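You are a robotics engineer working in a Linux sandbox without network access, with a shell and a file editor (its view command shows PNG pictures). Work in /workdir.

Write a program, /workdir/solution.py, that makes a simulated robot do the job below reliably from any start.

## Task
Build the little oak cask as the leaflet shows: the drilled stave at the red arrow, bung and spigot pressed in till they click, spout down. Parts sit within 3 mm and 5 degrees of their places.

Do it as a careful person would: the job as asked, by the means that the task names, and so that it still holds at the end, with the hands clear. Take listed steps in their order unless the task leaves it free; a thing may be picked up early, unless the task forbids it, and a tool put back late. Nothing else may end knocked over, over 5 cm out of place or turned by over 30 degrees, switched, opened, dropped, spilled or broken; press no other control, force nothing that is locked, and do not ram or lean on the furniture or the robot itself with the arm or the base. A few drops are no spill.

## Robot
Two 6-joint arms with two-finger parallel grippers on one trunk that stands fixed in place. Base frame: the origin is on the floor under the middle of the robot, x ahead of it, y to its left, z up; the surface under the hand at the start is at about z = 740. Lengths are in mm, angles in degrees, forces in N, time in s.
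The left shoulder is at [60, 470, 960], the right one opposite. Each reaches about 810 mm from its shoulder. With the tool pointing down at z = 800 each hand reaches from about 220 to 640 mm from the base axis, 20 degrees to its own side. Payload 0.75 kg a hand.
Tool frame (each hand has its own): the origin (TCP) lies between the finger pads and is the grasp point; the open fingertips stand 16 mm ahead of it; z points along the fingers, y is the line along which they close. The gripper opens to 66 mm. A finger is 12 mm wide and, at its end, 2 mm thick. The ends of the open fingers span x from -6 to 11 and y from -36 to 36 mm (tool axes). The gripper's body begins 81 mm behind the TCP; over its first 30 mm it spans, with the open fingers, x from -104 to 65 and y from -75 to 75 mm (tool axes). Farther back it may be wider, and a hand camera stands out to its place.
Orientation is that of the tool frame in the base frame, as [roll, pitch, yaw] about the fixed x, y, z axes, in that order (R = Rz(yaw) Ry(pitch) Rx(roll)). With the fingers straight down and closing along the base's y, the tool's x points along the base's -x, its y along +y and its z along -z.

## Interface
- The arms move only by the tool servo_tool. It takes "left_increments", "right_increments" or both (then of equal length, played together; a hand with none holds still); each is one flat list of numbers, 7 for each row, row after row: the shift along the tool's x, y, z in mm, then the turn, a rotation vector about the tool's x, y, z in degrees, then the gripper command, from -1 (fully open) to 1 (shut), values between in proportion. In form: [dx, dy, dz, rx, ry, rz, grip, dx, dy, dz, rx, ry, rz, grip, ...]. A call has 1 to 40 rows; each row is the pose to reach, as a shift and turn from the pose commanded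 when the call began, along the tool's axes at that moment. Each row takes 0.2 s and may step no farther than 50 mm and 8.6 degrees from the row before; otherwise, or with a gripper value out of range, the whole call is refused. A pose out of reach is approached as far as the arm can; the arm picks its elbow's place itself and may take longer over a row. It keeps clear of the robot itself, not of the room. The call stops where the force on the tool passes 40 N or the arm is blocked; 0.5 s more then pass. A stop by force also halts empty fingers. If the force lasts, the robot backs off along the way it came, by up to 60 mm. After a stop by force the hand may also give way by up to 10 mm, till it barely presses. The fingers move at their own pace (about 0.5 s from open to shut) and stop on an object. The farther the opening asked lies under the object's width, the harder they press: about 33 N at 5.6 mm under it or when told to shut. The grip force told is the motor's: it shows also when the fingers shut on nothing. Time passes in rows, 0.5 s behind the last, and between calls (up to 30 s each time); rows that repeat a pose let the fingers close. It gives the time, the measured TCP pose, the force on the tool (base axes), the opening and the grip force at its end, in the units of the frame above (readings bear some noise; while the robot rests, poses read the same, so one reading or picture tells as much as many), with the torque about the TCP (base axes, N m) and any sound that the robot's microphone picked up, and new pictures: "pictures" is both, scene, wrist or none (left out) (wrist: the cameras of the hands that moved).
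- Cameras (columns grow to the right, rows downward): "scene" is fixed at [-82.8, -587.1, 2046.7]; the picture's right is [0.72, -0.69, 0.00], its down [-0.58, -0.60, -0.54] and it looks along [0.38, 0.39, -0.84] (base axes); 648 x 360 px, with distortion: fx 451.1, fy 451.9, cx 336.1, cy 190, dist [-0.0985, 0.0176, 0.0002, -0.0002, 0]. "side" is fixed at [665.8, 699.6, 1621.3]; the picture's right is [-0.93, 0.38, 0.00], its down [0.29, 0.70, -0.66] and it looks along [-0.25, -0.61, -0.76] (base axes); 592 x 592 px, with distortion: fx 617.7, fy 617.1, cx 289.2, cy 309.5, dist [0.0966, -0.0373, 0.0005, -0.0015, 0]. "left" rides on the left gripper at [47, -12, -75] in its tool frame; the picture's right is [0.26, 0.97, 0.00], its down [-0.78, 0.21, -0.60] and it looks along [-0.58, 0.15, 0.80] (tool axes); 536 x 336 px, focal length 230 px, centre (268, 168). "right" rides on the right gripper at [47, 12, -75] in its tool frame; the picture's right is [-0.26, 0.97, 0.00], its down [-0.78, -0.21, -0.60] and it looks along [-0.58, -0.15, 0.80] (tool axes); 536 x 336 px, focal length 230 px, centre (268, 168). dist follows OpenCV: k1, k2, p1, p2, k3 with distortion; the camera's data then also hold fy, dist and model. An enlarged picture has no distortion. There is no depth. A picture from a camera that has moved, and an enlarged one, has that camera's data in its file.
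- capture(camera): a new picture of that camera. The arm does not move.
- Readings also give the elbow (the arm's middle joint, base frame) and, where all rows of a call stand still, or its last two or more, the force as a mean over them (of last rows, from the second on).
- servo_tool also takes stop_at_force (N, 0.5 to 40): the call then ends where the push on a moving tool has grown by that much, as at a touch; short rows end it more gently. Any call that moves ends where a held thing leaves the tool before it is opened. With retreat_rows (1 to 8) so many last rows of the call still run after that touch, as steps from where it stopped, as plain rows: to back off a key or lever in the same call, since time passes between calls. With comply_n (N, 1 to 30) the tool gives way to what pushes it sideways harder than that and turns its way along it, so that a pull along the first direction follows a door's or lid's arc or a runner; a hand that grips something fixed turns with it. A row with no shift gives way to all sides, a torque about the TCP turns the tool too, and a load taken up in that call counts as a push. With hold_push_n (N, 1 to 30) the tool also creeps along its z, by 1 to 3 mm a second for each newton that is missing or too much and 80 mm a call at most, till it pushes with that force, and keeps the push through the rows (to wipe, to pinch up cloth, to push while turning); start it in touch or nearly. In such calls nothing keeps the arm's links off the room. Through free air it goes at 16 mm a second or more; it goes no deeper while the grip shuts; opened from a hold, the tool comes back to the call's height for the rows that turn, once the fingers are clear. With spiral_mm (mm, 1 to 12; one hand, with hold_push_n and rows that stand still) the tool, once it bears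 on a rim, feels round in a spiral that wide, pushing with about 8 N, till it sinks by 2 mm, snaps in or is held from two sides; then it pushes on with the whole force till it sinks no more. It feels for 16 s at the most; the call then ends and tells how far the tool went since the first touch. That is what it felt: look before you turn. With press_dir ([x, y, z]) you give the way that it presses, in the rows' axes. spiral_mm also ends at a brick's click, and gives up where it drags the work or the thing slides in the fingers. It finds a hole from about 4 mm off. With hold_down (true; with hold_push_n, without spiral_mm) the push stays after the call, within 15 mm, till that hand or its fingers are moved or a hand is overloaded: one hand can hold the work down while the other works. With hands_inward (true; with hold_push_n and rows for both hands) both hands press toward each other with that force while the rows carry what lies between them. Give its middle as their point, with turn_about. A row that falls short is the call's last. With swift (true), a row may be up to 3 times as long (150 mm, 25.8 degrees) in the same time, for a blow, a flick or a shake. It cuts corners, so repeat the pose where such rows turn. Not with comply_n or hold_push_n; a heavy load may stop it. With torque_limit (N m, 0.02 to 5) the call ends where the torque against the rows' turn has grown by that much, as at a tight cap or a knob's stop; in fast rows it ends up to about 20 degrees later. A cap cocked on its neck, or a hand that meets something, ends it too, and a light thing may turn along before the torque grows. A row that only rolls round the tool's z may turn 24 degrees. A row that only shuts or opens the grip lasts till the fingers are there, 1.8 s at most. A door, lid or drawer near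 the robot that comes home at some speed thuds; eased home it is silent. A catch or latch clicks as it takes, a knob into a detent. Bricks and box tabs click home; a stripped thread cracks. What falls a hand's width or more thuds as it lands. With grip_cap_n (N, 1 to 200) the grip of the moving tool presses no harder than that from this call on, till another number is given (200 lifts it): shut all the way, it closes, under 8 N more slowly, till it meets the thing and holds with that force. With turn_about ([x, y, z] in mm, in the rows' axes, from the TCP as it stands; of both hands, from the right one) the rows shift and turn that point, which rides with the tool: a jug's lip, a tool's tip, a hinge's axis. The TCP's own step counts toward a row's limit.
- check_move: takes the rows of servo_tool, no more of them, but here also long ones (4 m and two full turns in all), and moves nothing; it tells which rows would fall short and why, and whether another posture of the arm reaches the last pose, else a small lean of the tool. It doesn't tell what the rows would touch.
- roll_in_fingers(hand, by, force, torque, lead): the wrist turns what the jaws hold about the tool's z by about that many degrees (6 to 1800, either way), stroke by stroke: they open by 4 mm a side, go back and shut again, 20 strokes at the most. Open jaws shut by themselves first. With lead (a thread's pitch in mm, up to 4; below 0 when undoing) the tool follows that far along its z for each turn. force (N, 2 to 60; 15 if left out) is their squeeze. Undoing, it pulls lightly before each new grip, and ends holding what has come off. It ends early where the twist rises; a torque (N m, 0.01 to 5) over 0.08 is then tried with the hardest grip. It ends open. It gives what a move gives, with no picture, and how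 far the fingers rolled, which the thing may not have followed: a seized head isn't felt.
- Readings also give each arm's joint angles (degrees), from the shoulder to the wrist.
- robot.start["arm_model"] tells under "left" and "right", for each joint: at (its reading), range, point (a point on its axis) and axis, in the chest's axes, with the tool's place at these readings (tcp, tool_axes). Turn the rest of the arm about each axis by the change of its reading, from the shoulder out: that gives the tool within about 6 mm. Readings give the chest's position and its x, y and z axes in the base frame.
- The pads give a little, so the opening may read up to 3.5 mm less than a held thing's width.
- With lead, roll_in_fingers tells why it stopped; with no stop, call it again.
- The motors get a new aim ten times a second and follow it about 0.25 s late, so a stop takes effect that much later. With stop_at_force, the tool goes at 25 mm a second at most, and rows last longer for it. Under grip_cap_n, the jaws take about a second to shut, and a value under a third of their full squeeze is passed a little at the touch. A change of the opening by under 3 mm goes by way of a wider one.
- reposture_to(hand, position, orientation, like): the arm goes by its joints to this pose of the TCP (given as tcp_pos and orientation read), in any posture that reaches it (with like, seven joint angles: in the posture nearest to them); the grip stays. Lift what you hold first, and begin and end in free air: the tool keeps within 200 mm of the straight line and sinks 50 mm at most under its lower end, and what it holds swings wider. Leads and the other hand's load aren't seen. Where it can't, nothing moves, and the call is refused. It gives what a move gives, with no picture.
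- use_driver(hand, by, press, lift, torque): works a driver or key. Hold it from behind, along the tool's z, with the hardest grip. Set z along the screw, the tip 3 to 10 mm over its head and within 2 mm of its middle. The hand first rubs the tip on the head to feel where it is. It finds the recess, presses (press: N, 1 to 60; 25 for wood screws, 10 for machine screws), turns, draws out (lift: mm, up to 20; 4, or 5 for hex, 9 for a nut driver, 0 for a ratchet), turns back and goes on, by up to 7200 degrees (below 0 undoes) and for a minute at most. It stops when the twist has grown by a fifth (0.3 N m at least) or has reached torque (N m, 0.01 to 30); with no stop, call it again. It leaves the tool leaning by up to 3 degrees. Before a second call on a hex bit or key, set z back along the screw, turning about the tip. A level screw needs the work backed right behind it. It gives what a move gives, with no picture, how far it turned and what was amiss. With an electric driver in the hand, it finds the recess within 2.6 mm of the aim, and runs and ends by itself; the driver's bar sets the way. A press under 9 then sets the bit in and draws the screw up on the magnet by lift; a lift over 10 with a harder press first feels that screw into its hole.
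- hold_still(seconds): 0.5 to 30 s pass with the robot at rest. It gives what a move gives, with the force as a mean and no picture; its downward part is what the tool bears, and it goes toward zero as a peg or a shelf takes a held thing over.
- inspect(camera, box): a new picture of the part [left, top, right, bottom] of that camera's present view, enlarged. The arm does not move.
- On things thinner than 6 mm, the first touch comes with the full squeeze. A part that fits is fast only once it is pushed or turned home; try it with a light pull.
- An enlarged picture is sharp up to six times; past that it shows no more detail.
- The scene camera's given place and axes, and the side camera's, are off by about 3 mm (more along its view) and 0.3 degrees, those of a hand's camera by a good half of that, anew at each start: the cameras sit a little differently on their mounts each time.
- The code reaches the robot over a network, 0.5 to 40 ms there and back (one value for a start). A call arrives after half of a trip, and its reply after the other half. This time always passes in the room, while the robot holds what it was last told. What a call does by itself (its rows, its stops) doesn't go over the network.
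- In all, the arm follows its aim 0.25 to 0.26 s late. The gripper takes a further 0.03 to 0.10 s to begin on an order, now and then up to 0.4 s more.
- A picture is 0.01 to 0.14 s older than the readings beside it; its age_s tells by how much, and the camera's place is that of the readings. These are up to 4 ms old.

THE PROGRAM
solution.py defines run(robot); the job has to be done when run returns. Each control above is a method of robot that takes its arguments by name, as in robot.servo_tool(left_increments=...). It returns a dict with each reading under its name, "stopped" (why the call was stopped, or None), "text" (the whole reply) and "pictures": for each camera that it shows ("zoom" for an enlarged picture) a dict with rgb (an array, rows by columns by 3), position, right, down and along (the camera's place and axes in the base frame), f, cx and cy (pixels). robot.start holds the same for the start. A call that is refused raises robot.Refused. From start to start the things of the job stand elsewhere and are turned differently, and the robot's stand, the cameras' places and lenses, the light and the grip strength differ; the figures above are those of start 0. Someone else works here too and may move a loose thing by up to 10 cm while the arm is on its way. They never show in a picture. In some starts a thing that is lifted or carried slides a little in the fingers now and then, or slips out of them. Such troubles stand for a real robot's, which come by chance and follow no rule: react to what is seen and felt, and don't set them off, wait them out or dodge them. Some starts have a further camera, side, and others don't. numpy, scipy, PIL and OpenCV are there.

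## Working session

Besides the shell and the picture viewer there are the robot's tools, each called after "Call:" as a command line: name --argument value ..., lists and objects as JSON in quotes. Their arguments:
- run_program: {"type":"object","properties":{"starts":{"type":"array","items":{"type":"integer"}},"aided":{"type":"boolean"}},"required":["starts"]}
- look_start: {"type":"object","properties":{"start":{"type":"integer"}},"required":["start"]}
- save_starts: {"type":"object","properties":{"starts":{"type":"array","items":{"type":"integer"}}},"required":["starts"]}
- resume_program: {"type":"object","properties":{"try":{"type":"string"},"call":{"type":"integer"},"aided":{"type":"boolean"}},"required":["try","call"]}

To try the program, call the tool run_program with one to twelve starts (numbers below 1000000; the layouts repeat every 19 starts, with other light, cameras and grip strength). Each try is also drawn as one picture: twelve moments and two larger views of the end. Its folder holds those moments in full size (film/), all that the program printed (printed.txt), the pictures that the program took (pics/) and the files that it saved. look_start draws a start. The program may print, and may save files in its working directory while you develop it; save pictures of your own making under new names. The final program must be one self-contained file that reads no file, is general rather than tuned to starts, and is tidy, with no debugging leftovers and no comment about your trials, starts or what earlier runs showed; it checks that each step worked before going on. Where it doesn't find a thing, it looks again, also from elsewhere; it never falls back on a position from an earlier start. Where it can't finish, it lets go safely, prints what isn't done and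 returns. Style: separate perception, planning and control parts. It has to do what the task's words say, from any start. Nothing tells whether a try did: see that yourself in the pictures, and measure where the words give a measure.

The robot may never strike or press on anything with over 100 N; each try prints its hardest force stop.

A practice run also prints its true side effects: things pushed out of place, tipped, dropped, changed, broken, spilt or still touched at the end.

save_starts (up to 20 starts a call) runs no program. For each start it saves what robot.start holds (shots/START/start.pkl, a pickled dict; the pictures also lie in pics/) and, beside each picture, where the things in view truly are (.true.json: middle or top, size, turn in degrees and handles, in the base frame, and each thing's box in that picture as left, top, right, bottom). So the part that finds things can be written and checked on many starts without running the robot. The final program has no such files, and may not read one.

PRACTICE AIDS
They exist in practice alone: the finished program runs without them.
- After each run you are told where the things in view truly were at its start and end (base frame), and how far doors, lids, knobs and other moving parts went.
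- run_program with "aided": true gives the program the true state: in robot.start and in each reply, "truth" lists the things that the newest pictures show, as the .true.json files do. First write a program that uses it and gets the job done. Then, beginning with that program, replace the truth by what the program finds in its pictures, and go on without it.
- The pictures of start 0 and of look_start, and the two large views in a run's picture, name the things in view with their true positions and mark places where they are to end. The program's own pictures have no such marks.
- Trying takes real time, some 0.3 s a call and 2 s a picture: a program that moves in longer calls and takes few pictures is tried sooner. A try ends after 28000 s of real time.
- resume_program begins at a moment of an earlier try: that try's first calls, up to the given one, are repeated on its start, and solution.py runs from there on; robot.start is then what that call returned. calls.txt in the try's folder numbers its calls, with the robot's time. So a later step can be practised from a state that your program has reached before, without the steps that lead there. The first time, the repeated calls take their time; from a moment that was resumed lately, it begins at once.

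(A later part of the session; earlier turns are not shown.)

```bash
cd /workdir && cat src/a_geom.py src/b_arm.py src/c_kit.py
```

```text
import copy
import itertools
from collections import Counter
from dataclasses import dataclass, field, replace
from functools import cached_property

import cv2
import numpy as np
from scipy.linalg import block_diag
from scipy.sparse.csgraph import dijkstra
from scipy.spatial import ConvexHull, cKDTree
from scipy.spatial.transform import Rotation

# ======================================================================================
# Geometry. Lengths are in mm and angles in degrees; a pose is a 4 x 4 matrix.
# ======================================================================================

X, Y, Z = np.eye(3)


def norm(v):
    return np.linalg.norm(v, axis=-1)


def dot(a, b):
    return np.einsum("...i,...i->...", a, b)


def unit(v):
    v = np.asarray(v, float)
    return v / np.maximum(norm(v), 1e-12)[..., None]


def rot(vector):
    """The rotation matrix of a rotation vector, or one for each of several."""
    vector = np.array(vector, float)
    return Rotation.from_rotvec(vector.reshape(-1, 3), degrees=True).as_matrix().reshape(vector.shape + (3,))


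def rotvec(matrix):
    rotations = Rotation.from_matrix(matrix[..., :3, :3].reshape(-1, 3, 3))
    return rotations.as_rotvec(degrees=True).reshape(matrix.shape[:-2] + (3,))


def pose(position=(0, 0, 0), rotation=np.eye(3)):
    """One pose, or a stack of them."""
    stack = np.broadcast_shapes(np.shape(position)[:-1], np.shape(rotation)[:-2])
    result = np.zeros(stack + (4, 4))
    result[..., :3, :3], result[..., :3, 3], result[..., 3, 3] = rotation, position, 1
    return result


def turn(vector):
    return pose(rotation=rot(vector))


def frame(position, z, y):
    """The pose whose z axis lies along z and whose y axis lies as near as it can to y."""
    z = unit(z)
    x = unit(np.cross(y, z))
    return pose(position, np.stack(np.broadcast_arrays(x, np.cross(z, x), z), -1))


def inv(p):
    back = np.swapaxes(p[..., :3, :3], -1, -2)
    return pose(-(back @ p[..., :3, 3:])[..., 0], back)


def apply(p, points):
    """The points as carried by a pose, or by each of a stack of poses."""
    points = np.asarray(points, float)
    origin = p[..., :3, 3] if points.ndim == 1 else p[..., None, :3, 3]
    return points @ np.swapaxes(p[..., :3, :3], -1, -2) + origin


def nudged(p, twist):
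    """The pose shifted by twist[:3] and turned about its origin by twist[3:], in base axes."""
    return pose(p[..., :3, 3] + twist[..., :3], rot(twist[..., 3:]) @ p[..., :3, :3])


def twist_between(a, b):
    return np.concatenate([b[..., :3, 3] - a[..., :3, 3], rotvec(b @ inv(a))], -1)


def gap(a, b):
    """How far two poses lie apart: (mm, degrees)."""
    twist = twist_between(a, b)
    return norm(twist[..., :3]), norm(twist[..., 3:])


def angle(a, b):
    return np.degrees(np.arccos(np.clip(dot(unit(a), unit(b)), -1, 1)))


def heading(degrees):
    radians = np.radians(degrees)
    return np.stack([np.cos(radians), np.sin(radians), 0 * radians], -1)


def azimuth(v):
    return np.degrees(np.arctan2(v[1], v[0]))


def box(x0, x1, y0, y1, z0, z1):
    return np.array(list(itertools.product((x0, x1), (y0, y1), (z0, z1))), float)


def circle(radius, z, sides=24, start=0.0):
    return np.array([radius * heading(start + 360 * k / sides) + z * Z for k in range(sides)])


def lathe(profile, sides=24, start=0.0):
    """The corners of a round body, from (radius, z) pairs."""
    return np.vstack([circle(radius, z, sides, start) for radius, z in profile])


def ball(centre, radius):
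    return centre + radius * np.vstack([np.eye(3), -np.eye(3)])


def rectangle(half_x, half_y, z):
    return np.array([[half_x, half_y, z], [-half_x, half_y, z],
                     [-half_x, -half_y, z], [half_x, -half_y, z]], float)


class Solid:
    """A convex body: its corners, its faces as planes, and its edges with their faces."""

    def __init__(self, corners):
        self.corners = np.asarray(corners, float)
        hull = ConvexHull(self.corners)
        planes = hull.equations
        _, first = np.unique(np.round(planes * [200, 200, 200, 5]) + 0.0, axis=0, return_index=True)
        self.planes = planes[first]
        self.centre = (self.corners.min(0) + self.corners.max(0)) / 2
        self.radius = norm(self.corners - self.centre).max()
        self.edges = []
        for i, (simplex, neighbours) in enumerate(zip(hull.simplices, hull.neighbors)):
            for k, j in enumerate(neighbours):
                if i < j and planes[i, :3] @ planes[j, :3] < 0.9995:
                    self.edges.append((*np.delete(simplex, k), planes[i, :3], planes[j, :3]))

    @cached_property
    def skin(self):
        """Points spread over the surface, the corners among them."""
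        spacing, points = np.clip(self.radius / 8, 2.5, 18), [self.corners]
        for a, b, c in self.corners[ConvexHull(self.corners).simplices]:
            steps = int(2 * max(norm(a - b), norm(b - c), norm(c - a)) / spacing) + 1
            i, j = np.tril_indices(steps + 1)
            points.append(a + np.outer(i, b - a) / steps + np.outer(j, c - b) / steps)
        points = np.vstack(points)
        return points[np.unique(np.round(points / spacing), axis=0, return_index=True)[1]]

    def distance(self, points):
        """A lower bound of the points' distances, negative inside."""
        flat = points.reshape(-1, 3)
        return (self.planes[:, :3] @ flat.T + self.planes[:, 3:]).max(0).reshape(points.shape[:-1])

    def hides(self, eyes, points, slack):
        """Which points lie behind this body as seen from their eyes; slack grows the body."""
        hidden = passes_near(eyes, points, self.centre, self.radius + abs(slack))
        if hidden.any():
            outside = self.planes[:, :3] @ eyes[hidden].T + self.planes[:, 3:] - slack
            rate = self.planes[:, :3] @ (points - eyes)[hidden].T
            crossing = -outside / np.where(np.abs(rate) < 1e-9, 1e-9, rate)
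            enter = np.where(rate <= -1e-9, crossing, 0).max(0)
            leave = np.where(rate > -1e-9, crossing, 1).min(0)
            hidden[hidden] = np.maximum(enter, 0) < np.minimum(leave, 1)
        return hidden


def passes_near(starts, ends, centre, radius):
    rays, to_centre = ends - starts, centre - starts
    along = np.clip(dot(rays, to_centre) / dot(rays, rays), 0, 1)
    miss = rays * along[..., None] - to_centre
    return dot(miss, miss) < radius ** 2


class Shape:
    """A thing's form: convex solids, and points along the edges that a camera can show.

    marks are (corners of a closed line, normal) pairs: rims of holes and painted outlines.
    blocks are solids that hide and obstruct things but whose edges are not sought in pictures.
    patches are (points, normal, shade): where the surface is light (above 0) or dark (below 0).
    bulk, if given, are simpler solids that stand for the shape where it must not bump.
    """

    def __init__(self, solids=(), marks=(), blocks=(), spacing=3.0, bulk=(), patches=()):
        self.solids = [Solid(corners) for corners in (*solids, *blocks)]
        corners = np.vstack([solid.corners for solid in self.solids])
        self.bulk = [Solid(corners) for corners in bulk] or self.solids
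        self.corners, self.spacing = corners, spacing
        self.patches = np.array([np.r_[point, n, shade] for points, normal, shade in patches
                                 for point, n in zip(*np.broadcast_arrays(points, normal))]).reshape(-1, 7)
        self.centre = (corners.min(0) + corners.max(0)) / 2
        self.radius = norm(corners - self.centre).max()
        lines = [(solid.corners[a], solid.corners[b], n1, n2)
                 for solid in self.solids[:len(solids)] for a, b, n1, n2 in solid.edges]
        rows = self._sample(lines, spacing)
        points, n1, n2 = rows[:, :3], rows[:, 6:9], rows[:, 9:]
        rows = rows[self._ends_face(points, n1, n2) | self._ends_face(points, n2, n1)]
        lines = [(a, b, n, n) for loop, normal in marks
                 for a, b, n in zip(loop, np.roll(loop, -1, 0), np.broadcast_to(normal, loop.shape))]
        rows = np.vstack([rows, self._sample(lines, spacing)])
        self.points, self.tangents, self.normal1, self.normal2 = np.split(rows, 4, 1)
        bend = dot(self.normal1, self.normal2)
        self.rounded = (bend > 0.85) & (bend < 0.99999)

    @staticmethod
    def _sample(lines, spacing):
        rows = []
        for a, b, n1, n2 in lines:
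            length = norm(b - a)
            if length > 1.2:
                count = max(1, round(length / spacing))
                rows += [np.r_[a + (b - a) * (k + 0.5) / count, (b - a) / length, n1, n2]
                         for k in range(count)]
        return np.array(rows).reshape(-1, 12)

    def _ends_face(self, points, normal, other):
        """Whether an exposed face ends at these points, rather than running on flush."""
        outward = 0.3 * unit(other - normal * dot(normal, other)[:, None])
        exposed = self.distance(points - outward + 0.02 * normal) > 0
        meets_wall = self.distance(points + outward + 0.02 * normal) < 0
        drops_off = self.distance(points + outward - 0.02 * normal) > 0
        return exposed & (meets_wall | drops_off)

    def joined(self, bodies):
        """The same shape, with half of these bodies' edge points as well."""
        whole = copy.copy(self)
        for body in bodies:
            shape, back = body.shape, body.pose[:3, :3].T
            whole.points = np.vstack([whole.points, apply(body.pose, shape.points[::2])])
            whole.rounded = np.r_[whole.rounded, shape.rounded[::2]]
            for name in ("tangents", "normal1", "normal2"):
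                setattr(whole, name, np.vstack([getattr(whole, name), getattr(shape, name)[::2] @ back]))
        return whole

    def facing(self, eye):
        """The edge points that face the eye; of rounded surfaces, those on the outline."""
        to_eye = eye - self.points
        front1, front2 = dot(self.normal1, to_eye) > 0, dot(self.normal2, to_eye) > 0
        return np.flatnonzero(np.where(self.rounded, front1 != front2, front1 | front2))

    def distance(self, points):
        return np.min([solid.distance(points) for solid in self.solids], 0)

    def nudged(self, at, twist):
        """The pose after a twist about the shape's middle."""
        return nudged(at @ pose(self.centre), twist) @ pose(-self.centre)

    def twist(self, a, b):
        return twist_between(a @ pose(self.centre), b @ pose(self.centre))


class Body:
    """A shape at a pose; as an obstacle it counts as larger by its margin."""

    def __init__(self, name, shape, at, margin=0.0):
        self.name, self.shape, self.pose, self.margin = name, shape, at, margin

    @property
    def centre(self):
        return apply(self.pose, self.shape.centre)

    def moved(self, by):
        return Body(self.name, self.shape, by @ self.pose)

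    def grown(self, margin):
        return Body(self.name, self.shape, self.pose, margin)

    def hides(self, eyes, points, slack=0.0):
        hidden = passes_near(eyes, points, self.centre, self.shape.radius + abs(slack))
        if hidden.any():
            back = inv(self.pose)
            eyes = apply(back, np.broadcast_to(eyes, points.shape)[hidden])
            points = apply(back, points[hidden])
            hidden[hidden] = np.any([solid.hides(eyes, points, slack)
                                     for solid in self.shape.solids], 0)
        return hidden

    def distance(self, points):
        return self.shape.distance(apply(inv(self.pose), points))


def hidden_by(bodies, eyes, points, slack=-0.15):
    hidden = np.zeros(points.shape[:-1], bool)
    for body in bodies:
        hidden |= body.hides(eyes, points, slack)
    return hidden


# ======================================================================================
# Kinematics. Six joints: waist, shoulder, elbow, forearm roll, wrist pitch, tool roll.
# ======================================================================================

HANDS = ("left", "right")
OTHER = {"left": "right", "right": "left"}
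SHOULDER = {"left": np.array([60.0, 470, 960]), "right": np.array([60.0, -470, 960])}
UPPER_ARM, FOREARM, HAND_LENGTH = np.array([59.55, 0, 300]), 300.0, 199.8
JOINT_LOW = np.array([-170, -98, 28, -168, 9, -168])
JOINT_HIGH = np.array([170, 66, 172, 168, 105, 168])
CAMERA_MOUNT = {"left": pose([47, -12, -75], rot([-31.15, -23.98, 72.46])),
                "right": pose([47, 12, -75], rot([-25.68, -33.38, 100.81]))}

# The ways in which an arm differs from its readings, and how large each usually is.
OFFSET, PLAY, SHIFT, LEAN, LENGTH, SAG = (slice(0, 6), slice(6, 12), slice(12, 15),
                                          slice(15, 17), slice(17, 20), slice(20, 23))
ARM_ERROR_SIZE = np.array([1.2, 1.2, 1.2, 3, 3, 3] + [0.2, 0.1, 0.1, 0.25, 0.2, 0.3] + [4] * 3
                          + [0.3] * 2 + [1.5] * 3 + [0.6] * 3)


def spin(axis, degrees):
    """Rotation matrices about a coordinate axis, one for each angle."""
    radians = np.radians(degrees)
    i, j = (axis + 1) % 3, (axis + 2) % 3
    matrices = np.zeros(np.shape(radians) + (3, 3))
    matrices[..., axis, axis] = 1
    matrices[..., i, i] = matrices[..., j, j] = np.cos(radians)
    matrices[..., j, i] = np.sin(radians)
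    matrices[..., i, j] = -np.sin(radians)
    return matrices


def forward(hand, joints, errors=np.zeros(len(ARM_ERROR_SIZE))):
    """The tool's pose and the elbow's place, for any number of postures or sets of errors."""
    q = joints + errors[..., OFFSET] + errors[..., PLAY]
    upper = np.sin(np.radians(q[..., 1] + 11))
    fore = np.sin(np.radians(q[..., 1] + q[..., 2]))
    tool = (fore * np.cos(np.radians(q[..., 4])) + np.cos(np.radians(q[..., 1] + q[..., 2]))
            * np.sin(np.radians(q[..., 4])) * np.cos(np.radians(q[..., 3])))
    sag = errors[..., SAG] * np.stack([0.6 * upper + 0.4 * fore, fore, tool], -1)
    lean, stretch = errors[..., LEAN], 1 + errors[..., LENGTH] / 300
    axes = (spin(0, lean[..., 0]) @ spin(1, lean[..., 1]) @ spin(2, q[..., 0])
            @ spin(1, q[..., 1] + sag[..., 0]))
    elbow = SHOULDER[hand] + errors[..., SHIFT] + axes @ UPPER_ARM * stretch[..., :1]
    axes = axes @ spin(1, q[..., 2] + sag[..., 1] - 90)
    wrist = elbow + axes[..., 0] * FOREARM * stretch[..., 1:2]
    axes = axes @ spin(0, q[..., 3]) @ spin(1, q[..., 4] + sag[..., 2] * np.cos(np.radians(q[..., 3])))
    axes = axes @ spin(0, q[..., 5]) @ spin(1, 90)
    return pose(wrist + axes[..., 2] * HAND_LENGTH * stretch[..., 2:], axes), elbow


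def backward(hand, tool):
    """The postures whose readings are these poses; the arm is straight where it falls short."""
    reach = tool[..., :3, 3] - HAND_LENGTH * tool[..., :3, 2] - SHOULDER[hand]
    span, upper = norm(reach), norm(UPPER_ARM)
    crook = np.degrees(np.arctan2(UPPER_ARM[0], UPPER_ARM[2]))

    def corner(a, b, opposite):
        return np.degrees(np.arccos(np.clip((a * a + b * b - opposite ** 2) / (2 * a * b), -1, 1)))

    waist = np.degrees(np.arctan2(reach[..., 1], reach[..., 0]))
    shoulder = np.degrees(np.arccos(reach[..., 2] / span)) - corner(upper, span, FOREARM) - crook
    elbow = 180 - corner(upper, FOREARM, span) + crook
    rest = spin(1, 90 - shoulder - elbow) @ spin(2, -waist) @ tool[..., :3, :3] @ spin(1, -90)
    wrist = np.degrees([np.arctan2(rest[..., 1, 0], -rest[..., 2, 0]),
                        np.arccos(np.clip(rest[..., 0, 0], -1, 1)),
                        np.arctan2(rest[..., 0, 1], rest[..., 0, 2])])
    return np.stack([waist, shoulder, elbow, *wrist], -1)


def room_to_move(joints):
    """How many degrees the tightest joint has left; negative for a posture that can't be."""
    return np.minimum(joints - JOINT_LOW, JOINT_HIGH - joints).min(-1)


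# ======================================================================================
# The shapes of the kit and of the robot.
# ======================================================================================

# The kit's own frame has its origin in the middle of the base, just under the slots' chamfers.
BASE_TOP, MAT_LEVEL, TABLE_LEVEL, TABLE_EDGE = 0.7, -39.3, -49.3, -239.7
SLOT_RADIUS, TAP_SLOT = 52.6, 180
STAVE_HEIGHT, TENON_LENGTH, STAVE_INSIDE = 150, 14, -7.1
STAVE_STEPS = ((62.8, 0, 17), (60.2, 17, 73), (57.6, 73, 123.3), (55, 123.3, 150))
TAP_HOLE = np.array([7.6, 0, 54.6])
RACK_SLOTS = np.array([[x, 244.5 + 54 * k, -21.8] for x in (-69.9, 35.2) for k in range(-2, 3)])
STICK_HOLDER, SPIGOT_REST = np.array([-160, 243, -36.0]), np.array([-134.8, 0, -9.8])


def kit_shapes():
    """The kit as the cameras see it; the base, racks and holders alone; the mat and the table alone."""
    slot = rectangle(3.75, 9.25, 0) + SLOT_RADIUS * X
    marks = [(apply(turn(36 * k * Z), slot), Z) for k in range(10)]
    marks += [(circle(9.4, 0, 16), Z), (np.array([[-62, 0, 0], [-72, 9.5, 0], [-72, -9.5, 0]]), Z),
              (rectangle(154.2, 409.7, MAT_LEVEL) - 45.5 * X, Z), (circle(8.8, -17.8, 16) + [-160, 187.1, 0], Z)]
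    solids = [lathe([(71.9, 0), (71.9, -19.8)], 20, 9), box(-79.6, 79.6, -79.6, 79.6, MAT_LEVEL, -19.8),
              box(-180, -140, 165.2, 265, MAT_LEVEL, -17.8), box(-159.3, -135.5, -11.8, 11.8, MAT_LEVEL, -17.8)]
    solids += [box(x - 17.9, x + 17.9, 109.4, 378.9, MAT_LEVEL, -21.8) for x in set(RACK_SLOTS[:, 0])]
    marks += [(rectangle(4, 9.7, 0) + slot, Z) for slot in RACK_SLOTS]
    marks += [(np.array([[TABLE_EDGE, y, TABLE_LEVEL] for y in (-440, 440)]), np.array([Z, -Z]))]
    blocks = [box(-199.7, 108.7, -409.7, 409.7, TABLE_LEVEL, MAT_LEVEL),
              box(TABLE_EDGE, 600, -900, 900, TABLE_LEVEL - 40, TABLE_LEVEL)]
    return Shape(solids, marks, blocks, 4), Shape(blocks=solids), Shape(blocks=blocks)


def leaflet_shape():
    """An A3 sheet that leans back on its stand; the origin is the middle of its lower edge."""
    sheet = apply(turn(30 * Y), box(0, 2, -210, 210, 0, 297))
    stand = np.vstack([apply(turn(30 * Y), box(4, 5, -190, 190, 10, 200)), box(10, 190, -200, 200, 0, 1)])
    return Shape([sheet], blocks=[stand], spacing=10)


def tap_hole_marks():
    return [(apply(pose([x, 0, TAP_HOLE[2]], rot(90 * Y)), circle(radius, 0, 14)), np.sign(x) * X)
            for x, radius in ((STAVE_INSIDE, 5.5), (TAP_HOLE[0], 5.1), (TAP_HOLE[0], 9.5))]


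def stave_shape(marks=()):
    """x points out of the cask and z up; the origin is in the shoulder, over the tenon."""
    solids = [box(-3.5, 3.5, -9, 9, -TENON_LENGTH, 0)]
    for radius, low, high in STAVE_STEPS:
        section = np.vstack([radius * heading(np.linspace(-17.4, 17.4, 7)) - SLOT_RADIUS * X,
                             [[STAVE_INSIDE, -14.2, 0], [STAVE_INSIDE, 14.2, 0]]])
        solids.append(np.vstack([section + low * Z, section + high * Z]))
    middle = np.array([[0, y, z] for y in (-7, 7) for z in (10, 35, 80, 110, 140)])
    return Shape(solids, marks, bulk=[np.vstack(solids[1:]), solids[0]],
                 patches=[(middle + STAVE_INSIDE * X, -X, -0.5), (middle + 5 * X, X, 0.3)])


def stick_shape():
    """The origin is in the foot; the top end has no grooves."""
    return Shape([lathe([(8.6, 0), (8.6, 120)], 20)], spacing=2.5,
                 patches=[(circle(8.6, z, 6), circle(1, 0, 6), -0.4) for z in range(25, 120, 20)])


def hoop_shape(radius, height, wall=2.1):
    """The origin is in the middle of the lower rim."""
    pieces = [np.array([r * heading(15.0 * (k + j)) + z * Z for r in (radius - wall + 0.5, radius - 0.1)
                        for j in (0, 1) for z in (0, height)]) for k in range(24)]
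    outward = circle(1, 0, 60, 3)
    rims = [(circle(radius, height, 60), Z), (circle(radius - wall, height, 60), Z),
            (circle(radius, 0, 60), outward), (circle(radius - wall, 0, 60), -outward)]
    return Shape(marks=rims, blocks=pieces, spacing=7, bulk=[np.vstack(pieces[k:k + 2]) for k in range(0, 24, 2)])


def lid_shape():
    """The origin is in the underside of the rim."""
    return Shape([lathe([(43, -8), (43, 0)], 32), lathe([(55.2, 0), (55.2, 7.3)], 40),
                  lathe([(20, 7.3), (20, 23)])], [(circle(8.9, 23, 16), Z)], patches=[(circle(42, 7.3, 12), Z, 0.4)])


def bung_shape():
    """The origin is in the underside of the head."""
    return Shape([lathe([(6.9, -15), (8.5, -12.2), (8.5, 0)], 20),
                  lathe([(13.9, 0), (13.9, 11.7), (12.2, 14.1)])], spacing=2,
                 patches=[(circle(6, 14.1, 4), Z, -0.3), (circle(13.9, 6, 8), circle(1, 0, 8), -0.3),
                          (circle(8.5, -9, 8), circle(1, 0, 8), 0.3)])


def spigot_shape():
    """The plug points along x from the origin; the spout points down."""
    plug = apply(turn(90 * Y), lathe([(4.8, 0), (4.8, 9.6), (3.8, 13)], 16))
    return Shape([box(-39.1, 0, -7.5, 7.5, -7.4, 7.7), plug, box(-32.2, -7, -2.7, 2.7, 13.8, 21.7),
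                  lathe([(4.8, -7.4), (3.9, -23.8)], 16) - 31 * X], spacing=2)


def finger_solids(side, opening=0.0):
    """The blade of a finger and its root, in the tool's frame."""
    def section(z, x0, x1, y0, y1):
        return [(x, side * (opening / 2 + y), z) for x in (x0, x1) for y in (y0, y1)]

    blade = section(15.5, -1, 8.8, 0, 1.8) + section(-40, -11, 22.3, 0, 17)
    root = section(-40, -11, 22.3, 0, 17) + section(-52, -14, 31, 0, 23) + section(-81, -14, 31, 0, 36)
    return np.array(blade), np.array(root)


def open_fingers_shape():
    """The edges by which a hand's camera finds its own place on the hand."""
    blades, roots = zip(*[finger_solids(side, FULL_OPENING) for side in (1, -1)])
    windows = [(np.array([[4.5, 0, -5.1], [14.1, 0, -40], [-2.2, 0, -40]]) + side * FULL_OPENING / 2 * Y,
                -side * Y) for side in (1, -1)]
    return Shape(blades, windows, roots, 1.5)


FULL_OPENING = 66.0
PAD, FINGERTIPS = np.array([2.5, 0, 6]), box(-1, 8.8, -1.8, 1.8, 15.5, 15.5)
KIT, FIXTURES, FLOOR = kit_shapes()
LEAFLET, OPEN_FINGERS = leaflet_shape(), open_fingers_shape()
STAVE, TAP_STAVE, STICK = stave_shape(), stave_shape(tap_hole_marks()), stick_shape()
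TAP_HOLE_ONLY = Shape(marks=tap_hole_marks(), blocks=[box(-6, 6, -9, 9, 45, 64)])
HOOPS = {"iron hoop": hoop_shape(62.8, 20), "steel hoop": hoop_shape(60.3, 16), "brass hoop": hoop_shape(57.8, 16)}
LID, BUNG, SPIGOT = lid_shape(), bung_shape(), spigot_shape()
# What is left of a part without the end that goes into a hole.
CORES = {STAVE: Shape(blocks=[STAVE.bulk[0].corners]), STICK: Shape(blocks=[lathe([(8.6, 21), (8.6, 120)])]),
         BUNG: Shape(blocks=[BUNG.solids[1].corners])}
FINGERS = {side: Shape(blocks=finger_solids(side)) for side in (1, -1)}
BRACKET = np.array([[x, y, z] for y in (-24, 24) for x, z in ((-30, -110), (-104, -91), (-117, -120), (-72, -142), (-30, -142))])
PALM = Shape(blocks=[box(-20, 30, -75, 75, -100, -75), box(-30, 30, -35, 35, -150, -100), BRACKET,
                     box(30, 65, -30, 30, -110, -65), box(-30, 30, -32, 32, -225, -150)])
LIMB = Shape(blocks=[box(-32, 32, -32, 32, -20, 320)])
STAND = Body("stand", Shape(blocks=[box(-300, 170, -600, 600, 770, 835), box(0, 120, 410, 530, 835, 1000),
                                    box(0, 120, -530, -410, 835, 1000)]), np.eye(4))
```

```bash
cd /workdir && cat src/d_vision.py
```

```text
# ======================================================================================
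# Perception: laying the edges of known shapes onto the edges in pictures.
# ======================================================================================

EDGE_BY_CHANCE = 0.25


class View:
    """A picture without distortion, and the pose of its camera (x right, y down, z ahead)."""

    def __init__(self, picture, at=None, occluders=()):
        self.rgb, self.focal = picture["rgb"], picture["f"]
        self.middle = np.array([picture["cx"], picture["cy"]]) - 0.5
        self.size = np.array(self.rgb.shape[1::-1])
        self.pose, self.occluders = at, list(occluders)
        if "dist" in picture:
            lens, ideal = (np.array([[self.focal, 0, self.middle[0]], [0, fy, self.middle[1]], [0, 0, 1]])
                           for fy in (picture["fy"], self.focal))
            self.rgb = cv2.undistort(self.rgb, lens, np.asarray(picture["dist"]), None, ideal)
        self._ridges = {}

    @cached_property
    def tensor(self):
        smooth = cv2.GaussianBlur(np.log(self.rgb.astype(np.float32) + 25), (0, 0), 0.9)
        gx, gy = cv2.Scharr(smooth, -1, 1, 0) / 32, cv2.Scharr(smooth, -1, 0, 1) / 32
        return np.stack([dot(gx, gx), dot(gx, gy), dot(gy, gy)], -1)

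    def seen_from(self, origin):
        """The same view, with its poses given in another frame."""
        other, back = copy.copy(self), inv(origin)
        other.pose, other._ridges = back @ self.pose, {}
        other.occluders = [body.moved(back) for body in self.occluders]
        return other

    @property
    def eye(self):
        return self.pose[:3, 3]

    def project(self, points):
        local = apply(inv(self.pose), points)
        return local[..., :2] / np.maximum(local[..., 2:], 1) * self.focal + self.middle

    def rays(self, pixels):
        flat = (np.asarray(pixels, float) - self.middle) / self.focal
        return unit(np.concatenate([flat, np.ones_like(flat[..., :1])], -1)) @ self.pose[:3, :3].T

    def shows(self, points, bodies=()):
        pixels = self.project(points)
        seen = (((pixels > 3) & (pixels < self.size - 4)).all(-1)
                & ((points - self.eye) @ self.pose[:3, 2] > 20))
        seen[seen] = ~(hidden_by(bodies, self.eye, points[seen])
                       | hidden_by(self.occluders, self.eye, points[seen], 1.0))
        return seen

    @cached_property
    def middle_shade(self):
        """The green level that lies halfway between charred and bare oak."""
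        return 0.45 * np.percentile(self.rgb[::4, ::4, 1], 92) + 1

    def lightness(self, pixels):
        """From -1 for dark to 1 for light."""
        u, v = np.round(pixels).astype(int).T
        return np.clip(2.5 * np.log((self.rgb[v, u, 1] + 1.0) / self.middle_shade), -1, 1)

    @staticmethod
    def _edge_strength(tensor, nx, ny):
        """The squared contrast across a line with this normal, and how like an edge it is (0 to 1)."""
        across = np.maximum(tensor[..., 0] * nx * nx + tensor[..., 1] * 2 * nx * ny
                            + tensor[..., 2] * ny * ny, 0)
        along = tensor[..., 0] + tensor[..., 2] - across
        return across, (across / (across + 6 * along + 0.03 ** 2)) ** 2

    def ridge_maps(self, blur):
        """For eight directions, how much more edge lies near each pixel than in its surroundings."""
        maps = []
        for nx, ny, _ in heading(22.5 * np.arange(8)).tolist():
            across, strength = self._edge_strength(self.tensor, nx, ny)
            strength *= across > cv2.blur(across, (5, 5))
            ridge = cv2.GaussianBlur(strength, (0, 0), blur) - cv2.blur(strength, (int(8 * blur + 7) | 1,) * 2)
            maps.append(np.pad(ridge[1:-1, 1:-1], 1))
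        return np.array(maps)

    def ridges(self, blur):
        if blur not in self._ridges:
            self._ridges[blur] = self.ridge_maps(blur).astype(np.float16)
        return self._ridges[blur]

    def edges_near(self, pixels, normals, reach):
        """The offsets and strengths of the edges that cross each pixel's normal."""
        offsets = np.arange(-reach, reach + 0.01, 0.75)
        grid = (pixels[:, None] + normals[:, None] * offsets[:, None]).astype(np.float32)
        tensor = cv2.remap(self.tensor, grid[..., 0], grid[..., 1], cv2.INTER_CUBIC)
        across, strength = self._edge_strength(tensor, normals[:, :1], normals[:, 1:])
        contrast = np.sqrt(across)
        before, at, after = contrast[:, :-2], contrast[:, 1:-1], contrast[:, 2:]
        fine = 0.5 * (before - after) / np.minimum(before - 2 * at + after, -1e-9)
        strength = np.clip(strength[:, 1:-1], 0, 1) * ((at > before) & (at >= after))
        best = np.argsort(-strength, 1)[:, :int(reach / 2) + 1]
        return (np.take_along_axis(offsets[1:-1] + 0.75 * np.clip(fine, -0.5, 0.5), best, 1),
                np.take_along_axis(strength, best, 1))


class Outline:
    """The edge points of a body that a view should show, weighted by how sparse they are there."""

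    def __init__(self, view, body, others):
        shape, self.view = body.shape, view
        chosen = shape.facing(apply(inv(body.pose), view.eye))
        chosen = chosen[view.shows(apply(body.pose, shape.points[chosen]), [body, *others])]
        self.points, self.tangents, self.centre = shape.points[chosen], shape.tangents[chosen], shape.centre
        pixels, normals, _ = self.linearise(body.pose)
        self.directions = np.round(np.arctan2(normals[:, 1], normals[:, 0]) / np.pi * 8).astype(int) % 8
        self.weights = 1 / cKDTree(pixels).query_ball_point(pixels, 2.5, return_length=True)

    def linearise(self, at):
        """The points' pixels, their edges' normals, and how a twist moves them along those."""
        view, points = self.view, apply(at, self.points)
        pixels = view.project(points)
        along = unit(view.project(points + 0.1 * self.tangents @ at[:3, :3].T) - pixels)
        normals = along[:, ::-1] * [-1, 1]
        depth = np.maximum((points - view.eye) @ view.pose[:3, 2:3], 1)
        slopes = (np.c_[normals * view.focal, -dot(normals, pixels - view.middle)] / depth
                  @ view.pose[:3, :3].T)
        return pixels, normals, np.c_[slopes, np.radians(np.cross(points - apply(at, self.centre), slopes))]

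    def ridge_score(self, poses, blur, most=250):
        step = len(self.points) // most + 1
        local = apply((inv(self.view.pose) @ poses).astype(np.float32), self.points[::step])
        pixels = local[..., :2] * (self.view.focal / np.maximum(local[..., 2:], 1)) + (self.view.middle + 0.5)
        pixels = np.clip(pixels, 0, self.view.size - 1).astype(np.int32)
        found = self.view.ridges(blur)[self.directions[::step], pixels[..., 1], pixels[..., 0]]
        return found.astype(np.float32) @ self.weights[::step] * step


@dataclass
class Fit:
    """A pose found for a body. score grows with the edges met; share is the part met of those in sight."""
    pose: np.ndarray
    spread: np.ndarray
    score: float = 0.0
    share: float = 0.0
    in_sight: float = 0.0
    lead: float = 0.0


def outlines_of(views, body, others):
    return [o for o in (Outline(view, body, others) for view in views) if len(o.points)]


def refine(views, body, start, spread, others, reaches=(7, 3.5), tolerance=0.8):
    """Draw the body from the start onto the nearest edges; spread is the doubt in body.pose."""
    shape, at, stiffness = body.shape, start, np.linalg.inv(spread)
    for reach in reaches:
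        outlines = outlines_of(views, Body(body.name, shape, at), others)
        if not outlines:
            return Fit(start, spread)
        rows = []
        for outline in outlines:
            pixels, normals, slopes = outline.linearise(at)
            rows.append((slopes, *outline.view.edges_near(pixels, normals, reach), outline.weights))
        slopes, offsets, strengths, weights = map(np.concatenate, zip(*rows))
        so_far, twist = shape.twist(body.pose, at), np.zeros(6)
        for width in np.geomspace(max(reach / 2.5, tolerance), tolerance, 7):
            match = strengths * np.exp(-0.5 * ((offsets - (slopes @ twist)[:, None]) / width) ** 2)
            match *= (weights / (match.sum(1) + 0.15) / (2 * width ** 2))[:, None]
            information = (slopes.T * match.sum(1)) @ slopes + stiffness
            twist = np.linalg.solve(information, slopes.T @ dot(match, offsets) - stiffness @ so_far)
        at = shape.nudged(at, twist)
    met = (strengths * np.exp(-0.5 * ((offsets - (slopes @ twist)[:, None]) / (1.25 * tolerance)) ** 2)).max(1)
    surprise = (so_far + twist) @ stiffness @ (so_far + twist) / 2
    return Fit(at, np.linalg.inv(information), weights @ (met - EDGE_BY_CHANCE) - surprise / 2,
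               weights @ met / weights.sum(), weights.sum())


def locate(views, body, spread, others=(), tries=4, samples=2000, tolerance=0.8):
    """The best pose of a body within its doubt; lead tells how far it beats any other pose."""
    shape, outlines = body.shape, outlines_of(views, body, others)
    if not outlines:
        return Fit(body.pose, spread)
    slopes = np.vstack([outline.linearise(body.pose)[2] for outline in outlines])
    slopes = np.linalg.qr(slopes, mode="r") / np.sqrt(len(slopes))
    root = np.linalg.cholesky(spread)
    _, pixel_doubts, axes = np.linalg.svd(slopes @ root)
    root = root @ axes[:len(pixel_doubts)].T
    starts = [body.pose]
    if pixel_doubts[0] > 0.8:
        random = np.random.default_rng(0)
        count = int(min(samples, 60 * np.prod(1 + pixel_doubts)))
        draws, step = np.zeros((1, len(pixel_doubts))), 1.3 * np.ones(len(pixel_doubts))
        for fineness in (1, 0.4, 0.15):
            draws = np.vstack([draws, draws[random.integers(len(draws), size=count)]
                               + step * random.normal(size=(count, len(step)))])
            blur = min((1, 2, 4), key=lambda b: abs(b - fineness * (0.5 + pixel_doubts[0] / 4)))
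            poses = shape.nudged(body.pose, draws @ root.T)
            scores = (sum(outline.ridge_score(poses, blur) for outline in outlines) * (1 + blur)
                      - dot(draws, draws) / 4)
            draws = draws[distinct(draws * pixel_doubts, scores, 1.5, 16)]
            step, count = np.minimum(0.6, 1.2 * blur / pixel_doubts), count // 2 + 50
        starts += list(shape.nudged(body.pose, draws[:tries] @ root.T))
    fits = sorted((refine(views, body, start, spread, others, tolerance=tolerance) for start in starts),
                  key=lambda fit: -fit.score)
    best = refine(views, body, fits[0].pose, spread, others, (3.5,), tolerance)
    rivals = [fit.score for fit in fits if norm(slopes @ shape.twist(best.pose, fit.pose)) > 2]
    best.lead = best.score - max([0, *rivals])
    return best


def distinct(places, scores, apart, most):
    """The indices of the best-scored places, leaving out any that lie near a better one."""
    chosen, left = [], np.argsort(-scores)
    while len(left) and len(chosen) < most:
        chosen.append(left[0])
        left = left[norm(places[left] - places[left[0]]) > apart]
    return chosen
```

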